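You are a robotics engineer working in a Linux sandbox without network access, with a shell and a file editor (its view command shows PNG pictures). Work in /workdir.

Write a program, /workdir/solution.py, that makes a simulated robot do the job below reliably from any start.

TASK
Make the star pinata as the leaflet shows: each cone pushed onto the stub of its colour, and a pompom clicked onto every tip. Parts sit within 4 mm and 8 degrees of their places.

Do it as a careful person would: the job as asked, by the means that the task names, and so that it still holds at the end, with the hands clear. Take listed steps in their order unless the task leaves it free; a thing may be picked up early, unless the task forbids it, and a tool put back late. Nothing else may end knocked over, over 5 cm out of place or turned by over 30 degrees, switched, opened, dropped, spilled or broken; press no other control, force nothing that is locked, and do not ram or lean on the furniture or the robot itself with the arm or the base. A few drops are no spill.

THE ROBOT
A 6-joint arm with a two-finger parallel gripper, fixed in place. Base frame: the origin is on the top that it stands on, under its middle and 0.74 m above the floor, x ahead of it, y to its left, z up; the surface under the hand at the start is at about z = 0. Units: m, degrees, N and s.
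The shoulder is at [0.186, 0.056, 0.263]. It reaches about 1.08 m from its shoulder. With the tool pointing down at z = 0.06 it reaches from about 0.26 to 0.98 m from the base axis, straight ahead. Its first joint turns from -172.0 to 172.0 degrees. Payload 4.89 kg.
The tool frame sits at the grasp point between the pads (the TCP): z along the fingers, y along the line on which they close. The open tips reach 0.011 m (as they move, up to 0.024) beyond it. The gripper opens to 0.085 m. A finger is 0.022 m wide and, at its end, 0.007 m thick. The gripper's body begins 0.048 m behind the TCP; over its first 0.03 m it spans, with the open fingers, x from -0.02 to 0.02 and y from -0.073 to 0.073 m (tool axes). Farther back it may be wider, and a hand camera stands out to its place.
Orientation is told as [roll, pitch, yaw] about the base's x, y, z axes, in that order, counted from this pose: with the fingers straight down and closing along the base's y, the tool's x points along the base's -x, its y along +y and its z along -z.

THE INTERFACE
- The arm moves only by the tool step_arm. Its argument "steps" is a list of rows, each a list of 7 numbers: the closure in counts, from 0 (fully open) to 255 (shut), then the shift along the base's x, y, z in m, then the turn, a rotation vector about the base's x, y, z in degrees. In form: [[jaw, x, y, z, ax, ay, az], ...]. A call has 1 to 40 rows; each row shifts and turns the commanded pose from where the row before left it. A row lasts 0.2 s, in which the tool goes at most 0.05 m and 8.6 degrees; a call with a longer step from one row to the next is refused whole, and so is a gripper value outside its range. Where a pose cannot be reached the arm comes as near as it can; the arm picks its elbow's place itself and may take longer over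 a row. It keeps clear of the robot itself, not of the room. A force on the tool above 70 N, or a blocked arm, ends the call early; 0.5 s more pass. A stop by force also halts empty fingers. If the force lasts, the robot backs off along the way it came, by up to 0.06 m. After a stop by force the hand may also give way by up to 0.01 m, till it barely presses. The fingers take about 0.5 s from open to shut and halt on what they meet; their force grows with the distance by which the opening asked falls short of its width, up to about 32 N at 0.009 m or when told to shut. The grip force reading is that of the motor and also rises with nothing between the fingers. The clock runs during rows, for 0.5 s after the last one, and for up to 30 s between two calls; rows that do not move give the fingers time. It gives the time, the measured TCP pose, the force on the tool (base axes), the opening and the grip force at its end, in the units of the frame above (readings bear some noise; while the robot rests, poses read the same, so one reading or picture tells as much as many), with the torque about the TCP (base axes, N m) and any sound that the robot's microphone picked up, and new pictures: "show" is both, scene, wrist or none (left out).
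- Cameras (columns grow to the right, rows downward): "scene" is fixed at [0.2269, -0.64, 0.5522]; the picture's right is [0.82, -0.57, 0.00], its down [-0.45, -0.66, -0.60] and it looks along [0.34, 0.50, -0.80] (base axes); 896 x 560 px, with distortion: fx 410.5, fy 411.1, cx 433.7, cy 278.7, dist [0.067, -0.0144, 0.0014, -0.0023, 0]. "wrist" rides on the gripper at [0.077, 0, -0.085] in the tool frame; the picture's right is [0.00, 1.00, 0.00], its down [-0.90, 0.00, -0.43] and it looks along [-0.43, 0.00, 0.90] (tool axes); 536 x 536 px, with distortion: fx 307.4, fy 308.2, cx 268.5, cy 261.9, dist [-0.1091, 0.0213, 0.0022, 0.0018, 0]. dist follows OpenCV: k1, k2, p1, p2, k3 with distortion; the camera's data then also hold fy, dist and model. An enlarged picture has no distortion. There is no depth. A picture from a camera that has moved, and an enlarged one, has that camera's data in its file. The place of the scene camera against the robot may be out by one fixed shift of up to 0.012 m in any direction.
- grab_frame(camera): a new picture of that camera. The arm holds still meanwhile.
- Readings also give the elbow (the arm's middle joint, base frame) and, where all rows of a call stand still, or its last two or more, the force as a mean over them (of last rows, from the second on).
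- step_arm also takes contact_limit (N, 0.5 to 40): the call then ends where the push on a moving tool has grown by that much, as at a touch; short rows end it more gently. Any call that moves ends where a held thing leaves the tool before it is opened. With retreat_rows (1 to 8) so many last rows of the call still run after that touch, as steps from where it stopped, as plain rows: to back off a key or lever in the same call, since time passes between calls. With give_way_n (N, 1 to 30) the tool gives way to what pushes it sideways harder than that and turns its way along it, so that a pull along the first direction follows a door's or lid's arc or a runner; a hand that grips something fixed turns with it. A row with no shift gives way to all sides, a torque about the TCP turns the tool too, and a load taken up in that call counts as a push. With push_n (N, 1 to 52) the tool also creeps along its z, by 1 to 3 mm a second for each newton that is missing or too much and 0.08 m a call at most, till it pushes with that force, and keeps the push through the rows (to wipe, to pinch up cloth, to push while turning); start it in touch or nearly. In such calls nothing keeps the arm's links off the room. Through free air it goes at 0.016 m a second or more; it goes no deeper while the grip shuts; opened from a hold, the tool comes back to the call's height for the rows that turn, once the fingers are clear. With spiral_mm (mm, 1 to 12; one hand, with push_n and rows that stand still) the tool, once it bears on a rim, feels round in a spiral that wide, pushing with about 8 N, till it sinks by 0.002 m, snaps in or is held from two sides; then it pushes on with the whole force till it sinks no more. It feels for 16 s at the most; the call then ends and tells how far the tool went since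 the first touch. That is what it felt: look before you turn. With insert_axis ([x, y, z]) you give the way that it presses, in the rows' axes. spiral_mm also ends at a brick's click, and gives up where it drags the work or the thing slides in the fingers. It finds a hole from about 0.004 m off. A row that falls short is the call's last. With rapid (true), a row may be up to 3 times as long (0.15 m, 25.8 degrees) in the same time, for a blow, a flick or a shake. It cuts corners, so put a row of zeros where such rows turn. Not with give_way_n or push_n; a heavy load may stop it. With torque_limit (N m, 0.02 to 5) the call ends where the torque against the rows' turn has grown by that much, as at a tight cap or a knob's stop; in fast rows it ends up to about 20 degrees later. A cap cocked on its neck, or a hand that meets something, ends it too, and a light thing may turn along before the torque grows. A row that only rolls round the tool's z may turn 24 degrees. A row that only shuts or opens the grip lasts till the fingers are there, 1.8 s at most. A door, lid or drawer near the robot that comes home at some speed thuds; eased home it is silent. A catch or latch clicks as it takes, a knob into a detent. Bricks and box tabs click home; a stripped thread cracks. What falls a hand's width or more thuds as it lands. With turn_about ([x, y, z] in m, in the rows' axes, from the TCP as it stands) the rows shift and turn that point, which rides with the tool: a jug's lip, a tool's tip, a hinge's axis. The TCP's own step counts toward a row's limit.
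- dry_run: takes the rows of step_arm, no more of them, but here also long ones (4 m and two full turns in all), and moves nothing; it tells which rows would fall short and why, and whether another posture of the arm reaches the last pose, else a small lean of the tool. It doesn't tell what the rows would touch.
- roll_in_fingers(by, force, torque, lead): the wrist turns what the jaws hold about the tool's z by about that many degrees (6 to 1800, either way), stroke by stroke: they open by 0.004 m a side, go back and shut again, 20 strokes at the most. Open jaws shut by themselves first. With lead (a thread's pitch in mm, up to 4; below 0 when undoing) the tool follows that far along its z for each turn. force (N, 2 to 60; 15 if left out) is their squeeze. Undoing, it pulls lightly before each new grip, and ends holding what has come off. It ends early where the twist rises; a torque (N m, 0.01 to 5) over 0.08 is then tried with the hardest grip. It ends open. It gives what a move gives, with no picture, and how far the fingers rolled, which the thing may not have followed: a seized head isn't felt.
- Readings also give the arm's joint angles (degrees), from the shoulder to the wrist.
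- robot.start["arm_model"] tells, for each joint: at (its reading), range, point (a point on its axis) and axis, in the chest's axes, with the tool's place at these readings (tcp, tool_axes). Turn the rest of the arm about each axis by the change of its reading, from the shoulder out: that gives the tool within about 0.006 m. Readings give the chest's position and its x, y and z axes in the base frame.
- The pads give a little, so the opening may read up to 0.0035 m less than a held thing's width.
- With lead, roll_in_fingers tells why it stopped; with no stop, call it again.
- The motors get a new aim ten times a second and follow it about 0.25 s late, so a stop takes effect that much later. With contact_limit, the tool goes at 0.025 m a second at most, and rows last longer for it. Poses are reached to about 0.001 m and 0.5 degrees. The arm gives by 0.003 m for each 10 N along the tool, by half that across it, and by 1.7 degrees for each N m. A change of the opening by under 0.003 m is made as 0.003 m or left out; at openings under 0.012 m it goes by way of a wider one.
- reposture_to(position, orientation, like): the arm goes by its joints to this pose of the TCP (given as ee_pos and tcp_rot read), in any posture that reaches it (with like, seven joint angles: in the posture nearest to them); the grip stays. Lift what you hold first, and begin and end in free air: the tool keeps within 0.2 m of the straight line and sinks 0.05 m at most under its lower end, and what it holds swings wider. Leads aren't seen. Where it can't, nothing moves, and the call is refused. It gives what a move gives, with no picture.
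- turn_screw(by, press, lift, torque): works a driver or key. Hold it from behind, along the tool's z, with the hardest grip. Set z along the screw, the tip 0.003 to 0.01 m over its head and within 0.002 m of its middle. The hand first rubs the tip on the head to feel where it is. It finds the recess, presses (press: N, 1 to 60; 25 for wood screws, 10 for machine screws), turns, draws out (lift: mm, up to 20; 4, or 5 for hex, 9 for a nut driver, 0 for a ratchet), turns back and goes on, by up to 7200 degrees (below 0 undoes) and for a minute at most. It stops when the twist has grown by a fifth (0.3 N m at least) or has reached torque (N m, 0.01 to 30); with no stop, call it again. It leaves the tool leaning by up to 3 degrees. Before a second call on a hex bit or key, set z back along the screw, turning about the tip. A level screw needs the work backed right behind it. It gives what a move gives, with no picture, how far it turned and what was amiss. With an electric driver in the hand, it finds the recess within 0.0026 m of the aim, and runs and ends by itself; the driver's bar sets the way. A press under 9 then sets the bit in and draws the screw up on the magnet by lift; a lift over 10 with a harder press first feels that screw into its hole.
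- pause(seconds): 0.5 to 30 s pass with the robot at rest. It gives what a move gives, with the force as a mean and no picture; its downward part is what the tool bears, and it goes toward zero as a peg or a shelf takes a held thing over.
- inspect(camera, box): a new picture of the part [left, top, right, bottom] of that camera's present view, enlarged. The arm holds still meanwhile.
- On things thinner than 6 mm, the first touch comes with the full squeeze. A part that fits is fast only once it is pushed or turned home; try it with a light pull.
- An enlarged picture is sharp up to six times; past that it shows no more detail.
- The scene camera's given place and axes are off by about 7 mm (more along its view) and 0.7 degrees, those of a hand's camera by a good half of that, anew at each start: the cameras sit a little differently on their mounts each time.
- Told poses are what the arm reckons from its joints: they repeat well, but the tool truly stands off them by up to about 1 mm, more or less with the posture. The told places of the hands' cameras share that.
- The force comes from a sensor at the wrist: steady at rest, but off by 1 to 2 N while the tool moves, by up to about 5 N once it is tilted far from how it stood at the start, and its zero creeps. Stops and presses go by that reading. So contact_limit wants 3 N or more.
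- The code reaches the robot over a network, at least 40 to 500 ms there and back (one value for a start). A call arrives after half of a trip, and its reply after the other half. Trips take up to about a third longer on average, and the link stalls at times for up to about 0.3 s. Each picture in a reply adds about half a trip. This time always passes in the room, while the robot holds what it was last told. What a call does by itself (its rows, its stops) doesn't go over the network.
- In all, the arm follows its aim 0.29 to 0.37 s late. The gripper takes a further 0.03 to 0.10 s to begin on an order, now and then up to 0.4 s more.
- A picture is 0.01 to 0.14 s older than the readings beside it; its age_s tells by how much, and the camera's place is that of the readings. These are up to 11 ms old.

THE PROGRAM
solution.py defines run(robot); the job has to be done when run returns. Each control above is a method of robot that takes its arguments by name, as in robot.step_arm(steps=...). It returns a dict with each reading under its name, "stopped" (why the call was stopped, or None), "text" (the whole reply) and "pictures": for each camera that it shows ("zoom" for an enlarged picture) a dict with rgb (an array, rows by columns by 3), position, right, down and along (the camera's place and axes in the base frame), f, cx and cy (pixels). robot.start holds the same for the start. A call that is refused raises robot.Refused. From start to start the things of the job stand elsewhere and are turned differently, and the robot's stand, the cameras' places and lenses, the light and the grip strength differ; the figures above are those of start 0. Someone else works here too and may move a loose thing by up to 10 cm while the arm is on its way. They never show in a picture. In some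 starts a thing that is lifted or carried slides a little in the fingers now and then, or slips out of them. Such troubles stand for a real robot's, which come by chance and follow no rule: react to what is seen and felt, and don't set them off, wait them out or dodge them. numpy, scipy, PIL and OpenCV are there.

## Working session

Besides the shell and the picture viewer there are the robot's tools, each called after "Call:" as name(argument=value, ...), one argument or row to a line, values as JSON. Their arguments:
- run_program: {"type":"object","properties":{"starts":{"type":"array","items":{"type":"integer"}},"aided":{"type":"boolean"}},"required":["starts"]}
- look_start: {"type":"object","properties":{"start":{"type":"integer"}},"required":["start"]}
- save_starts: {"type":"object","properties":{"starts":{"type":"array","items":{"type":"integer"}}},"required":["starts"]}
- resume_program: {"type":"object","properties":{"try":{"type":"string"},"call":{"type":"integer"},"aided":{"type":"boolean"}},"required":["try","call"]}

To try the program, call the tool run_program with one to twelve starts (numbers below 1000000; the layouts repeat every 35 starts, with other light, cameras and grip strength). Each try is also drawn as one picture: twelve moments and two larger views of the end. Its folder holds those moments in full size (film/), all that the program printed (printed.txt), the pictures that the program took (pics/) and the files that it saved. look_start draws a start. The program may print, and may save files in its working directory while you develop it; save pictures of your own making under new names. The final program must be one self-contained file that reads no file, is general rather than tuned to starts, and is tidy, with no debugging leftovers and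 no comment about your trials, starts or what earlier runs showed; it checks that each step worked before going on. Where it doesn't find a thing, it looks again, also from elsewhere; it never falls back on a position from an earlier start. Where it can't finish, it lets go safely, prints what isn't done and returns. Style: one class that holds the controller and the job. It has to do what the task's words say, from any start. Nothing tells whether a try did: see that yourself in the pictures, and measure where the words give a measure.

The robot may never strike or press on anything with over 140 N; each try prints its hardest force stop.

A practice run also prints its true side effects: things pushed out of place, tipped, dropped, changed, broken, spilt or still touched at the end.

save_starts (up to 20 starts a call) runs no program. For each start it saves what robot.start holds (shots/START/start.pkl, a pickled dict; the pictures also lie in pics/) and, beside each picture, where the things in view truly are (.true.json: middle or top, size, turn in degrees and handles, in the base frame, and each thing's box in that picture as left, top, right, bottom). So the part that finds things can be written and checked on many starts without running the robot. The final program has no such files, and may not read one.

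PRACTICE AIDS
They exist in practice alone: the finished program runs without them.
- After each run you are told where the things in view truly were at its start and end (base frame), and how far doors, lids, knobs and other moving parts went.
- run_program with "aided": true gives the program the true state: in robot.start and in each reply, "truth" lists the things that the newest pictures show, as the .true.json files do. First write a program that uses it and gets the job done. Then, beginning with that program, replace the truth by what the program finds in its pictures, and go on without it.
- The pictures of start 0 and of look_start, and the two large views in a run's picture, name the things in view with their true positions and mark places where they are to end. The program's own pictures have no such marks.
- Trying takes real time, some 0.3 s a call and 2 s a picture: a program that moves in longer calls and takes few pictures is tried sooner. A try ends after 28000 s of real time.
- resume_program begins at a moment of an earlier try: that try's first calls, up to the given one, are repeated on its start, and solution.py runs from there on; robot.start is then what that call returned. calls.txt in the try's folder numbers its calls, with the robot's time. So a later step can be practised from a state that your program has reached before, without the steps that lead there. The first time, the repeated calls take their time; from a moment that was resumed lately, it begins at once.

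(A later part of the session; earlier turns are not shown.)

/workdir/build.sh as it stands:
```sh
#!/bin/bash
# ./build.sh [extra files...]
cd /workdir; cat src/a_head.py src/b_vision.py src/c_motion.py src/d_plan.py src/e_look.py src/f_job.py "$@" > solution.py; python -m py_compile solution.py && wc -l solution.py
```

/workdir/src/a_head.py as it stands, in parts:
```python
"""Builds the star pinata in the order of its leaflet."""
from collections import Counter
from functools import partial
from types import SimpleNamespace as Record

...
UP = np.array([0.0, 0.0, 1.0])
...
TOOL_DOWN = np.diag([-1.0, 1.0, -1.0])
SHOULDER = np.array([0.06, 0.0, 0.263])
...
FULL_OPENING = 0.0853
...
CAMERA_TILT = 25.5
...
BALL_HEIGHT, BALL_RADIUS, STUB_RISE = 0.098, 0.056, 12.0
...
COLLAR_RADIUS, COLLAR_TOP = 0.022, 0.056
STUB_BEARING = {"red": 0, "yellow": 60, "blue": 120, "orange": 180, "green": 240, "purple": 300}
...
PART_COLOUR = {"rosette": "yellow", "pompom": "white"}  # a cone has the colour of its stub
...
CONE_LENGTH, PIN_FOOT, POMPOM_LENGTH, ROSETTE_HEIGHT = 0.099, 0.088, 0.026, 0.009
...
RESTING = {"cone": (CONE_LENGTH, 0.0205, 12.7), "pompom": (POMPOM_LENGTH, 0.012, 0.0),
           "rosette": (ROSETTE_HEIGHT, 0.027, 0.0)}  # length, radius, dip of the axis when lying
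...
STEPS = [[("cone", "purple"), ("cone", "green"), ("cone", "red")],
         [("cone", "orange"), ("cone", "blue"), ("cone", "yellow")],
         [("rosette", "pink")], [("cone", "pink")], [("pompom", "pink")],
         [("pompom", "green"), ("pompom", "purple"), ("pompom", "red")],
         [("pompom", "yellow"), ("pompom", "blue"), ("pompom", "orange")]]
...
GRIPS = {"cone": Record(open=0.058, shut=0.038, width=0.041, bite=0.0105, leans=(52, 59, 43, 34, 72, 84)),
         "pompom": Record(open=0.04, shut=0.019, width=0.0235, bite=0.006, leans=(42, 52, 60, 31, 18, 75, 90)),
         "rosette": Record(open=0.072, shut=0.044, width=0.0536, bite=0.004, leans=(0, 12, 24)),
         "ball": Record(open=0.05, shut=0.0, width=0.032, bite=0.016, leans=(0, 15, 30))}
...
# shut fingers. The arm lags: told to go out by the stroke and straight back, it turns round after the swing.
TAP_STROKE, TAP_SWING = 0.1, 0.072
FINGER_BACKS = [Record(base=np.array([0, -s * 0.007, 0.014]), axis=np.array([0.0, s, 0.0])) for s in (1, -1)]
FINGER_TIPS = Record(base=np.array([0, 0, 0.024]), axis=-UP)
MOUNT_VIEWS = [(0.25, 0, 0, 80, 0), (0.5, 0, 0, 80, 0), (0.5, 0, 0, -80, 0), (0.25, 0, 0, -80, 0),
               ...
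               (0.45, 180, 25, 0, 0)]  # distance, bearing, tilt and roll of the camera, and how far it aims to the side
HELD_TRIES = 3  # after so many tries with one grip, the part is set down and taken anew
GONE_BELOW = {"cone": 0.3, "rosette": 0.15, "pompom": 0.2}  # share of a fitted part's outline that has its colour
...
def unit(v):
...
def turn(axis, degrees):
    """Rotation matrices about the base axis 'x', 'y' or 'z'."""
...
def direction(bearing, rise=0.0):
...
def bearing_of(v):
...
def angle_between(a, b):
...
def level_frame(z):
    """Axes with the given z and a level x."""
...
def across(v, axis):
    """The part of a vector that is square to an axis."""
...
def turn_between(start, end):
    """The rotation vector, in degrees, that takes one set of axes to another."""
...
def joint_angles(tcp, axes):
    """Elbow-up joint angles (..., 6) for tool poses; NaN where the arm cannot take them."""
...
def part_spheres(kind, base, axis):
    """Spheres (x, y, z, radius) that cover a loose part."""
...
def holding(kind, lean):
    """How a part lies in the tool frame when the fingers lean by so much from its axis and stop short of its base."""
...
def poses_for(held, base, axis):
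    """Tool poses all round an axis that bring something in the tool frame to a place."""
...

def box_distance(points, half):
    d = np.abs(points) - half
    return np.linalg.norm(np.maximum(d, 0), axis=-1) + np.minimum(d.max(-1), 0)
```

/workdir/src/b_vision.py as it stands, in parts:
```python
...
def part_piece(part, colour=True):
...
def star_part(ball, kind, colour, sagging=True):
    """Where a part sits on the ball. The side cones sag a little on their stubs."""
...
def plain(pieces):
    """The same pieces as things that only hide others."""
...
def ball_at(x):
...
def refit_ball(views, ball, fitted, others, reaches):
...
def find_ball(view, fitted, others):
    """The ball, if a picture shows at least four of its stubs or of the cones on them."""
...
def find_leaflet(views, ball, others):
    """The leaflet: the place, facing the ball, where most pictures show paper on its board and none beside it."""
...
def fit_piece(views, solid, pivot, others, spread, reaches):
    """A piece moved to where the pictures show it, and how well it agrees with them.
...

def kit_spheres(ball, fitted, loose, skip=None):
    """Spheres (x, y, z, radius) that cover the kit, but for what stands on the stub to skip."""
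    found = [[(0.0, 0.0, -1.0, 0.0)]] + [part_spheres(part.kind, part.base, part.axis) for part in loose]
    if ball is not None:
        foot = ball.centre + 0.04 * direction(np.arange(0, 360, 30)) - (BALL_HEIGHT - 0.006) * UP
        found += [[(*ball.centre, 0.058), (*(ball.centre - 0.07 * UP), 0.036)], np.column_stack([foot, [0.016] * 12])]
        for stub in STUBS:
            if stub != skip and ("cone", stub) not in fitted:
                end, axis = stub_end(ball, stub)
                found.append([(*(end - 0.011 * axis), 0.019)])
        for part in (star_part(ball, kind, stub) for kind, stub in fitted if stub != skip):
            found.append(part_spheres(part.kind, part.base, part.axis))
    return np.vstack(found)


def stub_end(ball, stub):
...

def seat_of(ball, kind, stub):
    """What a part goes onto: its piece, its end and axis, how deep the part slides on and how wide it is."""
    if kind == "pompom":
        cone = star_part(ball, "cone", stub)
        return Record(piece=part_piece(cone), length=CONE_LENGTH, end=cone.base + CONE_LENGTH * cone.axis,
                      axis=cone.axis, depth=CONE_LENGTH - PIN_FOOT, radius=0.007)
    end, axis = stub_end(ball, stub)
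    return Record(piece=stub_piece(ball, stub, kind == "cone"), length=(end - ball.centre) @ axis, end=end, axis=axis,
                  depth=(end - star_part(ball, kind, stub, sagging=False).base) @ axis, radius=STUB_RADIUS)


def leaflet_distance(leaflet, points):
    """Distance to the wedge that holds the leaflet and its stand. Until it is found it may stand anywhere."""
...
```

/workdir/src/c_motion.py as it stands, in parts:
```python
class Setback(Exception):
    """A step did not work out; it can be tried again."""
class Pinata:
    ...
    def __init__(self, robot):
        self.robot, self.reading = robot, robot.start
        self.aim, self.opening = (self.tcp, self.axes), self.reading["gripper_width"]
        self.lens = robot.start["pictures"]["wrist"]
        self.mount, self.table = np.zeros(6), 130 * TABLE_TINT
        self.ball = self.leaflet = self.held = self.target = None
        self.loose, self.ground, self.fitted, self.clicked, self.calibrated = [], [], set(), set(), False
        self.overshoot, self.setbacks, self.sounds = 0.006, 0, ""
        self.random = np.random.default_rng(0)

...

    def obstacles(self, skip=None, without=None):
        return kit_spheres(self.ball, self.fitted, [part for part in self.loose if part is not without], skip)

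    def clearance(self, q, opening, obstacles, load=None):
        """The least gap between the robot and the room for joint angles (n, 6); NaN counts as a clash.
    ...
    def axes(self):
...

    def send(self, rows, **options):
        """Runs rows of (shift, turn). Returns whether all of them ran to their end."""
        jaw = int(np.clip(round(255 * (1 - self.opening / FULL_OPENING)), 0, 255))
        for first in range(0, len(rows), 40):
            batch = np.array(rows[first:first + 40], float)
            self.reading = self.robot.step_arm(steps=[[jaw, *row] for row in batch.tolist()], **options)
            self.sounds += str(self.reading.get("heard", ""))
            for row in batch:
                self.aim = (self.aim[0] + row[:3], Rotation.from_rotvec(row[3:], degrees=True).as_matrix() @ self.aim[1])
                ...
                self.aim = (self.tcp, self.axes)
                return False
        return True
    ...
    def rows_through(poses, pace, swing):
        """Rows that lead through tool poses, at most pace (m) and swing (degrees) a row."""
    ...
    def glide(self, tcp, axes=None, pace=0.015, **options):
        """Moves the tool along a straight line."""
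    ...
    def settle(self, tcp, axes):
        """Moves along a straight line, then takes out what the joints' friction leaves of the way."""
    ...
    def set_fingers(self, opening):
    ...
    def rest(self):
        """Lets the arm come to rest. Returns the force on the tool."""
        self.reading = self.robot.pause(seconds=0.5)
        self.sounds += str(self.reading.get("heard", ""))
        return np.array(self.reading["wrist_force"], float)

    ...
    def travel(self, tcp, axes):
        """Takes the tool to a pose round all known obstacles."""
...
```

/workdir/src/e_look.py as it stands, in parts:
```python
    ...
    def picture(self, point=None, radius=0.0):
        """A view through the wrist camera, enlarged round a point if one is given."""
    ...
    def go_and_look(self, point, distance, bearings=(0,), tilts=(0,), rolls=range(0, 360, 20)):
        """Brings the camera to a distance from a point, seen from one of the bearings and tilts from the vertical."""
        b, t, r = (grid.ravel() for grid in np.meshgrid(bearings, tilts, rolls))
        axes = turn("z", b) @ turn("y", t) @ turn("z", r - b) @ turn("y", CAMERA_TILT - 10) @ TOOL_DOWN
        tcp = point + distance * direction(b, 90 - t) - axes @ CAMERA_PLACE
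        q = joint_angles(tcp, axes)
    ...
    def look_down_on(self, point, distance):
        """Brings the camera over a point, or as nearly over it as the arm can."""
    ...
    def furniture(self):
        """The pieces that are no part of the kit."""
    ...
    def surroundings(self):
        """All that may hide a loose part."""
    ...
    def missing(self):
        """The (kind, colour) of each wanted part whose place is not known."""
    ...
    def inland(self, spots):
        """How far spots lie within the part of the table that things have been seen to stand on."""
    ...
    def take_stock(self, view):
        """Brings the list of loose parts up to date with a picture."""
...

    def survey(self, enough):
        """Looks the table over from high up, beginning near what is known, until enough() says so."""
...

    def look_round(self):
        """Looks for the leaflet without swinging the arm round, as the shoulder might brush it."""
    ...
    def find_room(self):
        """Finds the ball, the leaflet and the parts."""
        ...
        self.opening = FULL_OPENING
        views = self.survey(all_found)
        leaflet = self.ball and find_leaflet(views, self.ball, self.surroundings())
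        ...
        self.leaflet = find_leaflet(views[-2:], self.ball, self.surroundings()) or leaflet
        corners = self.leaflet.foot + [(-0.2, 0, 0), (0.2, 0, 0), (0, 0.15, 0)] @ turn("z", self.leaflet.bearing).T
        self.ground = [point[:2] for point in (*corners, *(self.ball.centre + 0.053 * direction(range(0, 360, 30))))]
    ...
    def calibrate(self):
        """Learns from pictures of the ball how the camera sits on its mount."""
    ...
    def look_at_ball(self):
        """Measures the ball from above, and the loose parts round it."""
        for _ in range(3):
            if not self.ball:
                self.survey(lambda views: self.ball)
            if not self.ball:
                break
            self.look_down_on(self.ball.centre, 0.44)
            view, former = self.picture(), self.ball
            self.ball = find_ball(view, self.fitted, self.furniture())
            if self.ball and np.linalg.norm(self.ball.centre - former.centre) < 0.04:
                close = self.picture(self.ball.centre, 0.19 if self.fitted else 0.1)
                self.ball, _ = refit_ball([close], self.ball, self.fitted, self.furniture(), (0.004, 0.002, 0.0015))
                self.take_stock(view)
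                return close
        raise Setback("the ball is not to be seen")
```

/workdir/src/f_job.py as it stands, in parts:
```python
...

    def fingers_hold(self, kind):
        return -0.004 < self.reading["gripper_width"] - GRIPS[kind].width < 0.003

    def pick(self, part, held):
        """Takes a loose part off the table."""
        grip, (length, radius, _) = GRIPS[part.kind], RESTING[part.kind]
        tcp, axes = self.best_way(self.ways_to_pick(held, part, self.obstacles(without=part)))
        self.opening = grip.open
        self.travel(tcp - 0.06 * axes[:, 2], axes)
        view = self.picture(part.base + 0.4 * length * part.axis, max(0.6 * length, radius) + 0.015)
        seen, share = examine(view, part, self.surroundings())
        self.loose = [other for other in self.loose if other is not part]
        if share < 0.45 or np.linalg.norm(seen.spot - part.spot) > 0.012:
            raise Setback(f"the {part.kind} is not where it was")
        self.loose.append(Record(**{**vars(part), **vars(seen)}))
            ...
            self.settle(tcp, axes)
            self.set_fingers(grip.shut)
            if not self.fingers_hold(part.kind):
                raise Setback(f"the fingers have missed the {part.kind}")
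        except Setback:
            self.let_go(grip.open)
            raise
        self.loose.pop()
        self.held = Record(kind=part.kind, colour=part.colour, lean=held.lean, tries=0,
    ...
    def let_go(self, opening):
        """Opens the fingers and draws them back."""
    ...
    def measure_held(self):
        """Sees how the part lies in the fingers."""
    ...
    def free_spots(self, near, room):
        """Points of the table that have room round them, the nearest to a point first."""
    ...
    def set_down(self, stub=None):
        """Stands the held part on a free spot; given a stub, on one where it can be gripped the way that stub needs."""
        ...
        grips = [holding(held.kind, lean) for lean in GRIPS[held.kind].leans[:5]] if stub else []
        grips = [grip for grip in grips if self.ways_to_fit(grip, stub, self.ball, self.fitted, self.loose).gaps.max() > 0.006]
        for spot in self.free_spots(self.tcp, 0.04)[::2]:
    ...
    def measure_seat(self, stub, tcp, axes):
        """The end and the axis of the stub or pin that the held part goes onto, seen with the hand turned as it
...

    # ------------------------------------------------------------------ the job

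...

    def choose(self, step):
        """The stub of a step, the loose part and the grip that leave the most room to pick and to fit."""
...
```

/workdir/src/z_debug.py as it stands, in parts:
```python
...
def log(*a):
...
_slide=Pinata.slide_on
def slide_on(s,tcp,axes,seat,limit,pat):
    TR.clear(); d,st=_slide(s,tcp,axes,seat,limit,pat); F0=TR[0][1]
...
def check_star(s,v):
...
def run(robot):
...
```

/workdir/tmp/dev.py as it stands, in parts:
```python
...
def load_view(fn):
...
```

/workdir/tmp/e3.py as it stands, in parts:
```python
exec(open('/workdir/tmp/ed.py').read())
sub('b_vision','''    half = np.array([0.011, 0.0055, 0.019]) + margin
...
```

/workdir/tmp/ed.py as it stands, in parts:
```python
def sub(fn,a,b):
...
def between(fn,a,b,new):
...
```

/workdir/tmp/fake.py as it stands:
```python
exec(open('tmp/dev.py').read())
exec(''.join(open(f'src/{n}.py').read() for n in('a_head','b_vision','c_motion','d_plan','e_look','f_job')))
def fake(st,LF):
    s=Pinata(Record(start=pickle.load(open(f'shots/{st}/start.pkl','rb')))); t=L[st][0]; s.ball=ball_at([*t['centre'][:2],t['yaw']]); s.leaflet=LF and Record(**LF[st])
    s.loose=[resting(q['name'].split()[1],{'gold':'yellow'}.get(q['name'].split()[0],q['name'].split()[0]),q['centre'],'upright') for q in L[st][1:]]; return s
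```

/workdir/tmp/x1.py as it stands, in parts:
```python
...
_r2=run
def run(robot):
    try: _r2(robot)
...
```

```bash
cd /workdir && cat > tmp/t_proud.py <<'E'
exec(open('tmp/fake.py').read())
import re
def proud(view,ball,fitted):
    out=[]
    for stub in STUB_BEARING:
        if ('pompom',stub) not in fitted: out.append('    -    '); continue
        p=part_piece(star_part(ball,'pompom',stub))
        seen,share=fit_piece([view],p,p.origin,plain([part_piece(star_part(ball,'cone',stub))]),(0.003,0.006,0.1),(0.008,0.004,0.002,0.0015))
        tr=''
        if view.truth:
            b=[t for t in view.truth if 'ball' in t['name']][0]; P=np.array([t['centre'] for t in view.truth if 'pompom' in t['name']]); c=P[np.argmin(np.linalg.norm(P-p.origin,axis=1))]
            tr='(%.0f)'%(np.linalg.norm((c-b['centre'])[:2])*1e3)
        d=(seen.origin-p.origin); ray=unit(p.origin-view.eye); d=d-ray*d[2]/ray[2]
        out.append('%4.1f/%.2f%s'%(d@p.axes[:,2]*1e3,share,tr))
    return ' '.join(out)
for r in sorted(glob.glob(sys.argv[1])):
    for m in re.findall(r'look_at_ball -> \((\d+), \[([-\d.]+), ([-\d.]+)\], ([\d.]+)',open(r+'/log.txt').read())[-1:]:
        v=load_view(r+'/v%03d.pkl'%int(m[0])); 
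        if len(v.s.fitted)>12: print(r[5:],m[0],proud(v,ball_at([float(m[1])/1e3,float(m[2])/1e3,float(m[3])]),v.s.fitted))
p=star_part(ball_at([0,0,0]),'pompom','red'); print(p.base+0.013*p.axis)
E
python tmp/t_proud.py 'runs/02[46]_*'
```

```text
024_start0 206  1.0/0.93(156)  0.9/0.75(156)  1.1/0.60(157)  1.3/0.87(157)  1.4/0.90(157)  1.4/0.86(156)
024_start1 215  1.0/0.82(157)  1.0/0.82(156)  1.0/0.84(156)     -      1.4/0.88(157)  2.8/0.65(157)
024_start2 173  0.6/0.90(157)  1.0/0.85(157)  1.5/0.80(156)  1.1/0.81(157)  1.0/0.88(156)  0.5/0.78(157)
024_start3 154  0.7/0.94(157)  1.2/0.88(157)  1.1/0.89(157)  1.2/0.88(157)  0.6/0.91(157)  0.4/0.89(156)
024_start4 185  1.5/0.99(156)  0.9/0.95(157)  0.7/0.96(157)  0.9/0.91(157)  1.3/0.92(157)  0.0/0.00(156)
024_start6 177  1.0/0.89(157)  0.0/0.00(158)  0.8/0.64(157)  0.9/0.84(157)  1.0/0.76(157)  1.1/0.86(156)
026_start40 177  1.0/0.92  0.9/0.94  0.3/0.94  0.0/0.00  1.0/0.99  1.3/0.95
026_start42 556  0.9/0.95  0.9/0.97     -         -      0.8/0.95  0.8/0.95
026_start43 157  0.9/0.91  1.2/0.86  1.3/0.92  0.0/0.00  0.6/0.94  0.6/0.98
026_start44 157  1.7/0.93  1.7/0.84  0.9/0.77  0.3/0.85  0.2/0.92  1.0/0.93
[0.1563 0.     0.1235]
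```

```bash
cd /workdir && cp -r src src_ctx5 && cat > src/d_plan.py <<'E'

    # ------------------------------------------------------------------ choosing poses

    def ways(self, held, base, axis, moves, obstacles):
        """Tool poses that bring something in the tool frame to a place, with their least clearance over some moves.

        A move is a shift along the axis, a shift back along the fingers, and the opening."""
        tcp, axes = poses_for(held, base, axis)
        gaps = np.ones(len(tcp))
        for out, back, opening in moves:
            open_ways = gaps > 0
            q = joint_angles(tcp + out * axis - back * axes[..., 2], axes)[open_ways]
            gaps[open_ways] = np.minimum(gaps[open_ways], self.clearance(q, opening, obstacles))
        return Record(tcp=tcp, axes=axes, gaps=gaps)

    def ways_to_pick(self, held, part, obstacles):
        grip = GRIPS[part.kind]
        moves = [(0, 0, grip.width)] + [(0, back, grip.open) for back in (0, 0.03, 0.06)]
        return self.ways(held, part.base, part.axis, moves, obstacles)

    def ways_to_fit(self, held, stub, ball, obstacles):
        grip, seat = GRIPS[held.kind], seat_of(ball, held.kind, stub)
        moves = [(-seat.depth, back, grip.open) for back in (0, 0.04)] + [(out, 0, grip.width) for out in (0.005, 0.03)]
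        return self.ways(held, seat.end, seat.axis, moves, obstacles)

    def ways_to_click(self, stub, ball, obstacles):
        """Tool poses in which the shut fingers touch the top of a pompom, with room to press or tap it."""
        pompom = star_part(ball, "pompom", stub)
        top = pompom.base + POMPOM_LENGTH * pompom.axis
        if stub == "pink":
            return self.ways(FINGER_TIPS, top, pompom.axis, [(out, 0, 0.0) for out in (-0.005, 0.03)], obstacles)
        moves = [(out, 0, 0.0) for out in (TAP_SWING, 0.03, -0.03)]
        return joined([self.ways(back, top, pompom.axis, moves, obstacles) for back in FINGER_BACKS])

    def ways_to_shift(self, goal):
        """Tool poses in which the fingers can take the ball to a goal: on its top stub as long as that is bare,
        else astride a side cone."""
        ball, options = self.ball, []
        if self.top_is_bare():
            opening = GRIPS["ball"].open
            holds = [(holding("ball", lean), "pink", ball.centre + COLLAR_TOP * UP, UP) for lean in GRIPS["ball"].leans]
        else:
            opening, cones = ASTRIDE_OPENING, [star_part(ball, "cone", stub) for stub in STUB_BEARING]
            holds = [(holding("cone", 80), cone.stub, cone.base + 0.047 * cone.axis, cone.axis) for cone in cones]
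        for held, stub, base, axis in holds:
            ways = self.ways(held, base, axis, [(0, back, opening) for back in (0.03, 0.06)], self.obstacles(skip=stub))
            ways.gaps[np.abs(ways.axes[:, 2, 1]) > 0.3] = -1.0
            former = joint_angles(ways.tcp, ways.axes)
            for place, back in [(place, 0.0) for place in places_between(ball, goal)] + [(goal, 0.04)]:
                tcp, axes = carried(ways.tcp - back * ways.axes[..., 2], ways.axes, ball, place)
                q = joint_angles(tcp, axes)
                q[(ways.gaps <= 0) | ~(np.abs(q - former).max(1) < 45)] = np.nan
                obstacles, former = kit_spheres(place, self.fitted, self.loose, stub), q
                ways.gaps = np.minimum(ways.gaps, self.clearance(q, opening, obstacles))
            options.append(ways)
        return joined(options)

    def best_way(self, ways, least=TIGHT):
        """The pose with room to spare, an upright hand and little travel; after setbacks, not always the same."""
        if ways.gaps.max() < least:
            raise Setback("there is no room for the hand")
        q = np.nan_to_num(joint_angles(ways.tcp, ways.axes))
        merit = (np.minimum(ways.gaps, 0.035) - 0.02 * ways.axes[:, 2, 2] - 1e-5 * np.abs(q - self.joints).sum(1)
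                 + self.random.normal(0, 0.002 * min(self.setbacks, 3), len(q)))
        best = np.argmax(np.where(ways.gaps >= least, merit, -np.inf))
        return ways.tcp[best], ways.axes[best]

    def steps_left(self):
        """The leaflet's steps, each without what is done. A pompom that is yet to click comes before all else."""
        left = [[(kind, stub) for kind, stub in step
                 if (kind, stub) not in self.fitted or (kind == "pompom" and stub not in self.clicked)] for step in STEPS]
        return [[entry for entry in step if entry in self.fitted] or step for step in left if step]

    def top_is_bare(self):
        return ("rosette", "pink") not in self.fitted

    def parts_for(self, kind, stub):
        return [part for part in self.loose if (part.kind, part.colour) == (kind, PART_COLOUR.get(kind, stub))]

    def room_to_pick(self, part, obstacles):
        return most_room(self.ways_to_pick(holding(part.kind, lean), part, obstacles) for lean in GRIPS[part.kind].leans)

    def room_to_fit(self, kind, stub, ball, obstacles):
        """The clearance that the hand has to put a part on the ball and, if it is a pompom, to click it."""
        room = most_room([self.ways_to_click(stub, ball, obstacles)]) if kind == "pompom" else ROOMY
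        if room < 0 or (kind, stub) in self.fitted:
            return room
        return min(room, most_room(self.ways_to_fit(holding(kind, lean), stub, ball, obstacles)
                                   for lean in GRIPS[kind].leans[:3]))

    def room_now(self, ball, hopeless=0.0):
        """The clearance that the hand would have in the easiest work of the present step, were the ball here."""
        best = hopeless
        for kind, stub in self.steps_left()[0]:
            parts = self.parts_for(kind, stub) if (kind, stub) not in self.fitted else []
            room = self.room_to_fit(kind, stub, ball, kit_spheres(ball, self.fitted, self.loose, stub))
            if parts and room > best:
                room = min(room, max(self.room_to_pick(part, kit_spheres(ball, self.fitted, self.loose, part))
                                     for part in parts))
            best = max(best, room)
            if best >= ROOMY:
                break
        return best

    def room_ahead(self, ball, hopeless=0.0):
        """The least clearance that the hand would have in all the work that is left, were the ball here."""
        whole, arms = {entry for step in STEPS for entry in step}, {("cone", stub) for stub in STUB_BEARING}
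        left = [entry for step in self.steps_left() for entry in step]

        def rooms():
            for kind, stub in sorted(left, key=lambda entry: (entry[0] != "pompom", -outwardness(ball, entry[1]))):
                drift = (kind == "pompom") * TAP_DRIFT * stub_end(ball, stub)[1] * (1, 1, 0)
                place = Record(centre=ball.centre + drift, bearing=ball.bearing)
                yield self.room_to_fit(kind, stub, place, kit_spheres(place, whole if kind == "pompom" else arms, [], stub))
            for part in self.loose:
                if np.linalg.norm(part.spot - ball.centre[:2]) < 0.2:
                    yield self.room_to_pick(part, kit_spheres(ball, arms, []))

        least = ROOMY
        for room in rooms():
            least = min(least, room)
            if least <= hopeless:
                break
        return least

    def gap_round(self, ball):
        """The least gap that the ball, with what is on it, would have here to the other things."""
        own, others = kit_spheres(ball, self.fitted, [])[1:], kit_spheres(None, set(), self.loose)
        gaps = (np.linalg.norm(own[:, None, :3] - others[:, :3], axis=-1) - others[:, 3]).min(1)
        return (np.minimum(gaps, leaflet_distance(self.leaflet, own[:, :3])) - own[:, 3]).min()

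    def best_place(self, goals, room_at, least):
        """The first goal for the ball that is roomy, else the one with the most room beyond the least.

        Returns it with the ways to take the ball there, or None."""
        best, needed = None, min(0.008, self.gap_round(self.ball) - 0.002)
        for goal in goals:
            if all(self.gap_round(place) > needed for place in places_between(self.ball, goal)[::-1]):
                room = room_at(goal, least)
                ways = self.ways_to_shift(goal) if room > least else None
                if ways and ways.gaps.max() >= TIGHT / 2:
                    best, least = (goal, ways), room + 0.002
                    if room >= ROOMY:
                        break
        return best

    def choose(self, step):
        """The stub of a step, the loose part and the grip that leave the most room to pick and to fit.

        Where no grip serves for both, it is one to pick with; the part then has to be taken anew elsewhere."""
        kind, options = step[0][0], []
        stubs = [stub for _, stub in step if self.room_to_fit(kind, stub, self.ball, self.obstacles(stub)) >= TIGHT]
        for rank, lean in enumerate(GRIPS[kind].leans):
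            held, picks = holding(kind, lean), {}
            for stub in stubs:
                room = self.ways_to_fit(held, stub, self.ball, self.obstacles(stub)).gaps.max()
                for part in self.parts_for(kind, stub):
                    if id(part) not in picks:
                        picks[id(part)] = self.ways_to_pick(held, part, self.obstacles(part)).gaps.max()
                    if picks[id(part)] >= TIGHT:
                        merit = min(room if room >= TIGHT else picks[id(part)] - 9, picks[id(part)], 0.016)
                        options.append((merit - 0.002 * rank + 0.001 * part.score, stub, part, held))
            if options and max(option[0] for option in options) > ROOMY - 0.002 * rank:
                break
        if not options:
            raise Setback(f"no {kind} can be reached")
        return max(options, key=lambda option: option[0])[1:]
E
python - <<'E'
exec(open('/workdir/tmp/ed.py').read())
sub('a_head','from functools import partial\n','')
sub('a_head','''TAP_STROKE, TAP_SWING = 0.1, 0.072
''','''TAP_STROKE, TAP_SWING = 0.1, 0.072
TAP_DRIFT = 0.02  # how far the taps may carry the ball off
''')
sub('a_head','''HELD_TRIES = 3''','''ASTRIDE_OPENING = 0.04  # the fingers turn the star by a side cone without gripping it
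TIGHT, ROOMY = 0.006, 0.014  # the clearance that the hand needs, and that beyond which more is no better
HELD_TRIES = 3''')
sub('a_head','''were cut''' if False else '''def box_distance(points, half):''','''def joined(ways):
    return Record(**{key: np.concatenate([vars(some)[key] for some in ways]) for key in ("tcp", "axes", "gaps")})


def most_room(options):
    """The most clearance that any of some sets of ways offers, up to what is roomy."""
    room = -1.0
    for ways in options:
        room = max(room, ways.gaps.max())
        if room >= ROOMY:
            return ROOMY
    return room


def box_distance(points, half):''')
sub('b_vision','''def kit_spheres(ball, fitted, loose, skip=None):
    """Spheres (x, y, z, radius) that cover the kit, but for what stands on the stub to skip."""
    found = [[(0.0, 0.0, -1.0, 0.0)]] + [part_spheres(part.kind, part.base, part.axis) for part in loose]
''','''def kit_spheres(ball, fitted, loose, skip=None):
    """Spheres (x, y, z, radius) that cover the kit, but for a loose part, or a stub with its parts, to skip."""
    found = [[(0.0, 0.0, -1.0, 0.0)]] + [part_spheres(part.kind, part.base, part.axis) for part in loose
                                         if part is not skip]
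''')
sub('b_vision','''def seat_of(ball, kind, stub):''','''def outwardness(ball, stub):
    """How far a stub points away from the robot."""
    return stub_end(ball, stub)[1] @ unit((ball.centre - SHOULDER) * (1, 1, 0))


def places_between(ball, goal):
    """Places of the ball, close together, on its straight way to a goal."""
    shift, twist = goal.centre - ball.centre, goal.bearing - ball.bearing
    return [Record(centre=ball.centre + share * shift, bearing=ball.bearing + share * twist)
            for share in np.linspace(0, 1, int(max(np.linalg.norm(shift) / 0.02, abs(twist) / 8)) + 2)]


def carried(tcp, axes, ball, place):
    """Tool poses as they become when they go along with the ball to another place."""
    twist = turn("z", place.bearing - ball.bearing)
    return place.centre + (tcp - ball.centre) @ twist.T, twist @ axes


def seat_of(ball, kind, stub):''')
sub('c_motion','''    def obstacles(self, skip=None, without=None):
        return kit_spheres(self.ball, self.fitted, [part for part in self.loose if part is not without], skip)
''','''    def obstacles(self, skip=None):
        return kit_spheres(self.ball, self.fitted, self.loose, skip)
''')
sub('c_motion','''self.ball = self.leaflet = self.held = self.target = None''','''self.ball = self.leaflet = self.held = self.target = self.lost = None''')
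sub('c_motion','''    def send(self, rows, **options):
''','''    def fingers_hold(self, kind):
        return self.reading["grip_force"] > 1.2 and -0.004 < self.reading["gripper_width"] - GRIPS[kind].width < 0.003

    def note(self, reading):
        """Takes in a reply, and with it the sounds and whether the fingers still hold their part."""
        self.reading = reading
        self.sounds += str(reading.get("heard", ""))
        if self.held and not self.fingers_hold(self.held.kind):
            kind, self.held, self.lost, self.aim = self.held.kind, None, self.tcp, (self.tcp, self.axes)
            raise Setback(f"the {kind} has slipped from the fingers")

    def send(self, rows, **options):
''')
sub('c_motion','''            self.reading = self.robot.step_arm(steps=[[jaw, *row] for row in batch.tolist()], **options)
            self.sounds += str(self.reading.get("heard", ""))
''','''            self.note(self.robot.step_arm(steps=[[jaw, *row] for row in batch.tolist()], **options))
''')
sub('c_motion','''        self.reading = self.robot.pause(seconds=0.5)
        self.sounds += str(self.reading.get("heard", ""))
''','''        self.note(self.robot.pause(seconds=0.5))
''')
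# looking
sub('e_look','''        axes = turn("z", b) @ turn("y", t) @ turn("z", r - b) @ turn("y", CAMERA_TILT - 10) @ TOOL_DOWN
''','''        squint = turn("x", 24 if self.held else 0) @ turn("y", CAMERA_TILT - 10)  # past the fingers and their part
        axes = turn("z", b) @ turn("y", t) @ turn("z", r - b) @ squint @ TOOL_DOWN
''')
between('e_look','    def survey(self, enough):','    def look_round(self):','''    def survey(self, enough, distance, start=None):
        """Looks the table over, outward from a point or from the middle of what is known, until enough() says so."""
        grid = np.mgrid[-1:1:distance / 2, -1:1:distance / 2].reshape(2, -1).T + self.random.uniform(0, distance / 2, 2)
        spots = [SHOULDER * (1, 1, 0) + (*spot, 0) for spot in grid
                 if 0.28 < np.linalg.norm(spot) < 0.98 and abs(bearing_of(spot)) < 150]
        views = []
        while spots and not (views and enough(views)):
            known = np.array([part.base for part in self.loose] + [self.ball.centre if self.ball else self.tcp]) * (1, 1, 0)
            middle = known.mean(0) if start is None else start
            costs = [np.linalg.norm(spot - middle) if not self.ball or max(
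                self.inland([spot])[0], -np.linalg.norm(known - spot, axis=1).min()) > -0.4 * distance else np.inf
                for spot in spots]
            if min(costs) == np.inf:
                break
            if self.go_and_look(spots.pop(int(np.argmin(costs))), distance, range(0, 360, 45), (0, 12, 24)):
                views.append(self.picture())
                views[-1].ball = find_ball(views[-1], self.fitted, self.furniture())
                if views[-1].ball and not (self.ball and np.linalg.norm(views[-1].ball.centre - self.ball.centre) < 0.025):
                    self.ball = views[-1].ball
                self.take_stock(views[-1])
        return views

''')
between('e_look','        views = self.survey(all_found)','        corners =','''        views = self.survey(all_found, 0.62)
        leaflet = self.ball and find_leaflet(views[:8], self.ball, self.surroundings())
        for side in (-50, 50) if leaflet else ():
            if self.go_and_look(leaflet.foot + turn("z", leaflet.bearing) @ (0, 0.07, 0.13), 0.5,
                                leaflet.bearing - 90 + np.array([0.4, 0.7, 1, 1.5]) * side, (25, 35, 45)):
                views.append(self.picture())
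        leaflet = leaflet and find_leaflet(views[-2:], self.ball, self.surroundings())
        if not leaflet or leaflet.share < 0.35 - 0.05 * self.setbacks:
            raise Setback("the ball or the leaflet is not to be seen")
        self.leaflet, self.loose = leaflet, [part for part in self.loose if leaflet_distance(leaflet, part.base) > 0.005]
''')
between('e_look','        for _ in range(3):\n            if not self.ball:','        raise Setback("the ball is not to be seen")','''        for _ in range(3):
            self.look_down_on(self.ball.centre, 0.52 if self.fitted else 0.44)
            view, former = self.picture(), self.ball
            self.ball = find_ball(view, self.fitted, self.furniture()) or former
            if self.ball is former:
                self.survey(lambda views: views[-1].ball, 0.5, former.centre)
            elif np.linalg.norm(self.ball.centre - former.centre) < 0.04:
                close = self.picture(self.ball.centre, 0.19 if self.fitted else 0.1)
                self.ball, _ = refit_ball([close], self.ball, self.fitted, self.furniture(), (0.004, 0.002, 0.0015))
                self.take_stock(view)
                return close
''')
# handling
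between('f_job','    def fingers_hold(self, kind):','    def pick(','')
sub('f_job','self.obstacles(without=part)))\n        self.opening = grip.open','self.obstacles(part)))\n        self.opening = grip.open')
sub('f_job','''            raise Setback(f"the {part.kind} is not where it was")''','''            self.lost = part.base
            raise Setback(f"the {part.kind} is not where it was")''')
sub('f_job','''            self.set_fingers(grip.shut)
            if not self.fingers_hold(part.kind):
''','''            self.set_fingers(grip.shut)
            for tighter in (0.001, 0.002):
                if self.reading["grip_force"] < 4.5:
                    self.set_fingers(grip.width + 0.004)
                    self.set_fingers(grip.shut - tighter)
            if not self.fingers_hold(part.kind):
''')
sub('f_job','''self.ways_to_fit(grip, stub, self.ball, self.fitted, self.loose).gaps.max() > 0.006]''','''self.ways_to_fit(grip, stub, self.ball, self.obstacles(stub)).gaps.max() > TIGHT]''')
between('f_job','    def slide_on(','    # ------------------------------------------------------------------ the job','''    def slide(self, seat, line, goal, zero, limit, patience):
        """Slides the held part to a depth on its seat, along a line through a point, and gives way where it rubs.

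        Where the force passes the limit (N) it eases off, as often as its patience lasts, and from then on it
        twists the part to and fro. Returns how deep the part is, and whether it was felt to stop there."""
        base, axes = self.tcp + self.axes @ self.held.base, self.aim[1]
        depth, push, twist = (seat.end - base) @ seat.axis, 0.0, 0.0
        onward = -seat.axis * np.sign(goal - depth)
        while (seat.end - goal * seat.axis - base) @ onward > 0 and patience > 0 and "snap" not in self.sounds:
            stride = -0.0004 if push > limit else 0.001 if depth < 0.004 or push > 1 else 0.0018
            twist = -twist or 3.0 * (push > limit and self.held.kind != "pompom")
            turned = Rotation.from_rotvec(twist * seat.axis, degrees=True).as_matrix() @ axes
            shift = 0.6 * across(line - base, seat.axis) + stride * onward + (self.aim[1] - turned) @ self.held.base
            if not self.send([np.append(shift, turn_between(self.aim[1], turned))] + 3 * [np.zeros(6)]):
                break
            base, force = self.tcp + self.axes @ self.held.base, np.array(self.reading["wrist_force"]) - zero
            depth, push, rub = (seat.end - base) @ seat.axis, -force @ onward, across(force, seat.axis)
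            line = line + unit(rub) * np.clip(0.0004 * (np.linalg.norm(rub) - 0.5), 0.0, 0.0007)
            if push > limit:
                patience = 0 if goal > depth > seat.depth - 0.002 else patience - 1
        return depth, patience == 0 or "snap" in self.sounds

    def push_on(self, seat, axes, limit):
        """Pushes the held part home, or draws it off again. Returns whether it stays on its seat."""
        pompom, least, offsets = self.held.kind == "pompom", seat.depth - 0.004, [np.zeros(3)]
        if pompom:
            offsets += list(0.0013 * direction(np.arange(3) * 120 + 60 * self.held.tries) @ level_frame(seat.axis).T)
        for offset in offsets:
            self.settle(seat.end + offset + 0.003 * seat.axis - axes @ self.held.base, axes)
            zero = self.rest()
            depth, stopped = self.slide(seat, seat.end + offset, seat.depth + 0.005, zero, limit, 2 if pompom else 7)
            if stopped and depth > least:
                return True
            if self.slide(seat, self.tcp + self.axes @ self.held.base, -0.003, zero, limit, 7)[1]:
                return True
            if not stopped or depth > seat.depth - 0.005:
                break
            least = max(least, depth + 0.006)
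        return False

    def fit(self, stub):
        """Puts the held part on the ball. One that leaves the fingers at its seat is on until a picture says no."""
        held = self.held
        held.tries += 1
        tcp, axes = self.best_way(self.ways_to_fit(held, stub, self.ball, self.obstacles(stub)))
        seat = self.measure_seat(stub, tcp, axes)
        self.measure_held()
        if angle_between(axes @ held.axis, seat.axis) > 5:
            raise Setback(f"the {held.kind} has turned in the fingers")
        before = seat.end + 0.025 * seat.axis - axes @ held.base
        self.travel(before, axes)
        self.sounds, stays = "", False
        try:
            stays = self.push_on(seat, axes, 4.0 if stub == "pink" else 2.2)
        finally:
            if stays or not self.held:
                self.fitted.add((held.kind, stub))
                self.clicked |= {stub} if "snap" in self.sounds else set()
                self.let_go(GRIPS[held.kind].open)
        if not stays:
            self.glide(before, axes)
            raise Setback(f"the {held.kind} does not go on")

    def press(self, stub, force):
        """Presses on a pompom with the shut fingers until it clicks or holds a force (N)."""
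        axis = star_part(self.ball, "pompom", stub).axis
        tcp, axes = self.best_way(self.ways_to_click(stub, self.ball, self.obstacles(stub)), TIGHT / 2)
        self.opening, self.sounds = 0.0, ""
        self.travel(tcp + 0.03 * axis, axes)
        self.settle(tcp + 0.012 * axis, axes)
        zero = self.rest()
        for _ in range(32 if stub == "pink" else 14):
            self.glide(self.aim[0] - 0.001 * axis)
            if (self.rest() - zero) @ axis > force or "snap" in self.sounds:
                break
        self.glide(tcp + 0.03 * axis, axes)

    def tap(self, stub):
        """Gives a side pompom a short blow along its pin."""
        axis = star_part(self.ball, "pompom", stub).axis
        tcp, axes = self.best_way(self.ways_to_click(stub, self.ball, self.obstacles(stub)), TIGHT / 2)
        self.opening, self.sounds, start = 0.0, "", tcp + (TAP_SWING - self.overshoot) * axis
        self.travel(start, axes)
        self.settle(start, axes)
        self.send([np.append(way * TAP_STROKE * axis, np.zeros(3)) for way in (-1, 1, 0)], rapid=True)

    def click(self, stub):
        """Clicks home a pompom that sits on its pin."""
        if stub == "pink":
            self.press(stub, 46.0)
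        else:
            self.tap(stub)
        if "snap" not in self.sounds:
            self.overshoot = min(self.overshoot + 0.003, 0.022)
            raise Setback("the pompom has not clicked")
        self.clicked.add(stub)

    def shift_ball(self, goal, ways):
        """Takes the ball to a goal: just off the table by its top stub if that is bare, else by pushing a side cone."""
        ball, gripped = self.ball, self.top_is_bare()
        tcp, axes = self.best_way(ways, TIGHT / 2)
        self.opening = opening = GRIPS["ball"].open if gripped else ASTRIDE_OPENING
        self.travel(tcp - 0.06 * axes[:, 2], axes)
        seen, share = refit_ball([self.picture(tcp, 0.07)], ball, self.fitted, [], (0.006, 0.003))
        if share < 0.4 or np.linalg.norm(seen.centre - ball.centre) > 0.006:
            raise Setback("the ball is not where it was")
        poses = [carried(tcp + gripped * 0.005 * UP, axes, ball, place) for place in places_between(ball, goal)]
        try:
            self.settle(tcp, axes)
            if gripped:
                self.set_fingers(GRIPS["ball"].shut)
            if not ((self.fingers_hold("ball") or not gripped) and self.glide(*poses[0], pace=0.002)
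                    and self.send(self.rows_through(poses, 0.006, 6.0 if gripped else 2.0))):
                raise Setback("the ball did not come along")
            self.glide(*carried(tcp, axes, ball, goal), pace=0.0015)
            self.ball = goal
        finally:
            self.let_go(opening)

    def make_room(self):
        """Moves or turns the ball if the hand lacks room round it. Returns whether it did.

        As long as the top stub is bare, the ball goes to a place that serves for all the rest, if there is one."""
        ball, place = self.ball, None
        room = self.room_ahead(ball) if self.top_is_bare() else ROOMY
        if room < 1.5 * TIGHT:
            goals = [Record(centre=spot + BALL_HEIGHT * UP, bearing=ball.bearing + twist)
                     for spot in [ball.centre * (1, 1, 0), *self.free_spots(ball.centre, 0.053)]
                     if all(np.linalg.norm(part.spot - spot[:2]) > 0.09 + RESTING[part.kind][1] for part in self.loose)
                     for twist in (0, -10, 10, -20, 20, 30)]
            last_chance = self.steps_left()[0] == [("rosette", "pink")]
            place = self.best_place(goals, self.room_ahead, max(room + 0.002, TIGHT) if last_chance else 2 * TIGHT)
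        if not place and self.room_now(ball) < TIGHT:
            goals = [Record(centre=ball.centre, bearing=ball.bearing + way * twist)
                     for twist in range(20, 71, 10) for way in (1, -1)]
            place = self.best_place(goals, self.room_now, TIGHT + 0.002)
        if place:
            self.shift_ball(*place)
        return bool(place)

''')
between('f_job','    def choose(self, step):','def run(robot):','''    def stands_proud(self, view, stub):
        """Whether a picture from above shows that a side cone with its pompom has crept out on its stub."""
        pompom, cone = (part_piece(star_part(self.ball, kind, stub)) for kind in ("pompom", "cone"))
        seen, share = fit_piece([view], pompom, pompom.origin, plain([cone]), (0.003, 0.006, 0.1),
                                (0.008, 0.004, 0.002, 0.0015))
        shift, ray = seen.origin - pompom.origin, pompom.origin - view.eye
        return share > 0.5 and (shift - ray * shift[2] / ray[2]) @ pompom.axes[:, 2] > 0.0035

    def fetch(self, step):
        """Picks up a part of a step and fits it."""
        stub, part, held = self.choose(step)
        if part.range > 0.5 or part.time < self.reading["time"] - 15:
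            self.look_down_on(part.base, 0.36)
            self.take_stock(self.picture())
            stub, part, held = self.choose(step)
        self.pick(part, held)
        self.target = stub
        if self.ways_to_fit(self.held, stub, self.ball, self.obstacles(stub)).gaps.max() < TIGHT:
            self.set_down(stub)
        else:
            self.fit(stub)

    def advance(self):
        """Does the next thing that is to be done. Returns whether there was any."""
        if not self.leaflet:
            self.find_room()
        if not self.calibrated:
            self.calibrate()
        if self.held and self.held.tries >= HELD_TRIES:
            self.set_down()
        view = self.look_at_ball()
        self.check_star(view)
        if not self.steps_left():
            proud = [stub for stub in STUB_BEARING if self.stands_proud(view, stub) and stub not in self.pressed]
            if proud:
                self.pressed.add(proud[0])
                self.press(proud[0], 2.2)
            return bool(proud)
        step = self.steps_left()[0]
        if self.held:
            self.fit(self.target) if (self.held.kind, self.target) in step else self.set_down()
        elif step[0] in self.fitted:
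            self.make_room() or self.click(step[0][1])
        else:
            if self.missing() or self.setbacks > 2:
                self.survey(lambda views: not self.missing(), 0.42, self.lost)
            self.make_room() or self.fetch(step)
        return True

    def put_away(self):
        """Leaves what the fingers hold on the table."""
        try:
            self.set_down()
        except Setback:
            self.glide(self.tcp + max(0.0, 0.35 - self.tcp[2]) * UP)
            spots = self.free_spots(np.append(np.mean(self.ground, 0), 0.0), 0.06)
            spot = spots[np.argmax(np.linalg.norm(spots - self.ball.centre, axis=1) > 0.25)]
            self.glide(spot + self.tcp[2] * UP)
            self.glide(spot, pace=0.004, contact_limit=4.0)
            self.let_go(FULL_OPENING)

    def make(self):
        """Works through the leaflet, trying again after setbacks as long as there is progress."""
        most, rounds, reason = 0, 0, "it took too many tries"
        while self.setbacks < 12 and rounds < 25:
            try:
                if not self.advance():
                    return
            except Setback as setback:
                self.setbacks, reason = self.setbacks + 1, setback
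            rounds += 1
            if len(self.fitted) + len(self.clicked) > most:
                most, rounds, self.setbacks = len(self.fitted) + len(self.clicked), 0, 0
        with suppress(Setback):
            if self.held:
                self.put_away()
        print(f"Not finished, as {reason}. Not done:",
              ", ".join(f"{kind} on {stub}" for step in STEPS for kind, stub in step
                        if (kind, stub) not in self.fitted or (kind == "pompom" and stub not in self.clicked)))


''')
sub('a_head','from collections import Counter\n','from collections import Counter\nfrom contextlib import suppress\n')
sub('c_motion','self.loose, self.ground, self.fitted, self.clicked, self.calibrated = [], [], set(), set(), False','self.loose, self.ground, self.calibrated = [], [], False\n        self.fitted, self.clicked, self.pressed = set(), set(), set()')
E
./build.sh; cat tmp/ed.py
```

```text
1787 solution.py
def sub(fn,a,b):
    fn='/workdir/src/'+fn+'.py'; s=open(fn).read(); assert s.count(a)==1,(fn,a,s.count(a)); open(fn,'w').write(s.replace(a,b))
def between(fn,a,b,new):
    fn='/workdir/src/'+fn+'.py'; s=open(fn).read(); assert s.count(a)==1,(fn,a,s.count(a)); i=s.index(a); j=s.index(b,i+len(a)) if b else len(s); open(fn,'w').write(s[:i]+new+s[j:])
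```

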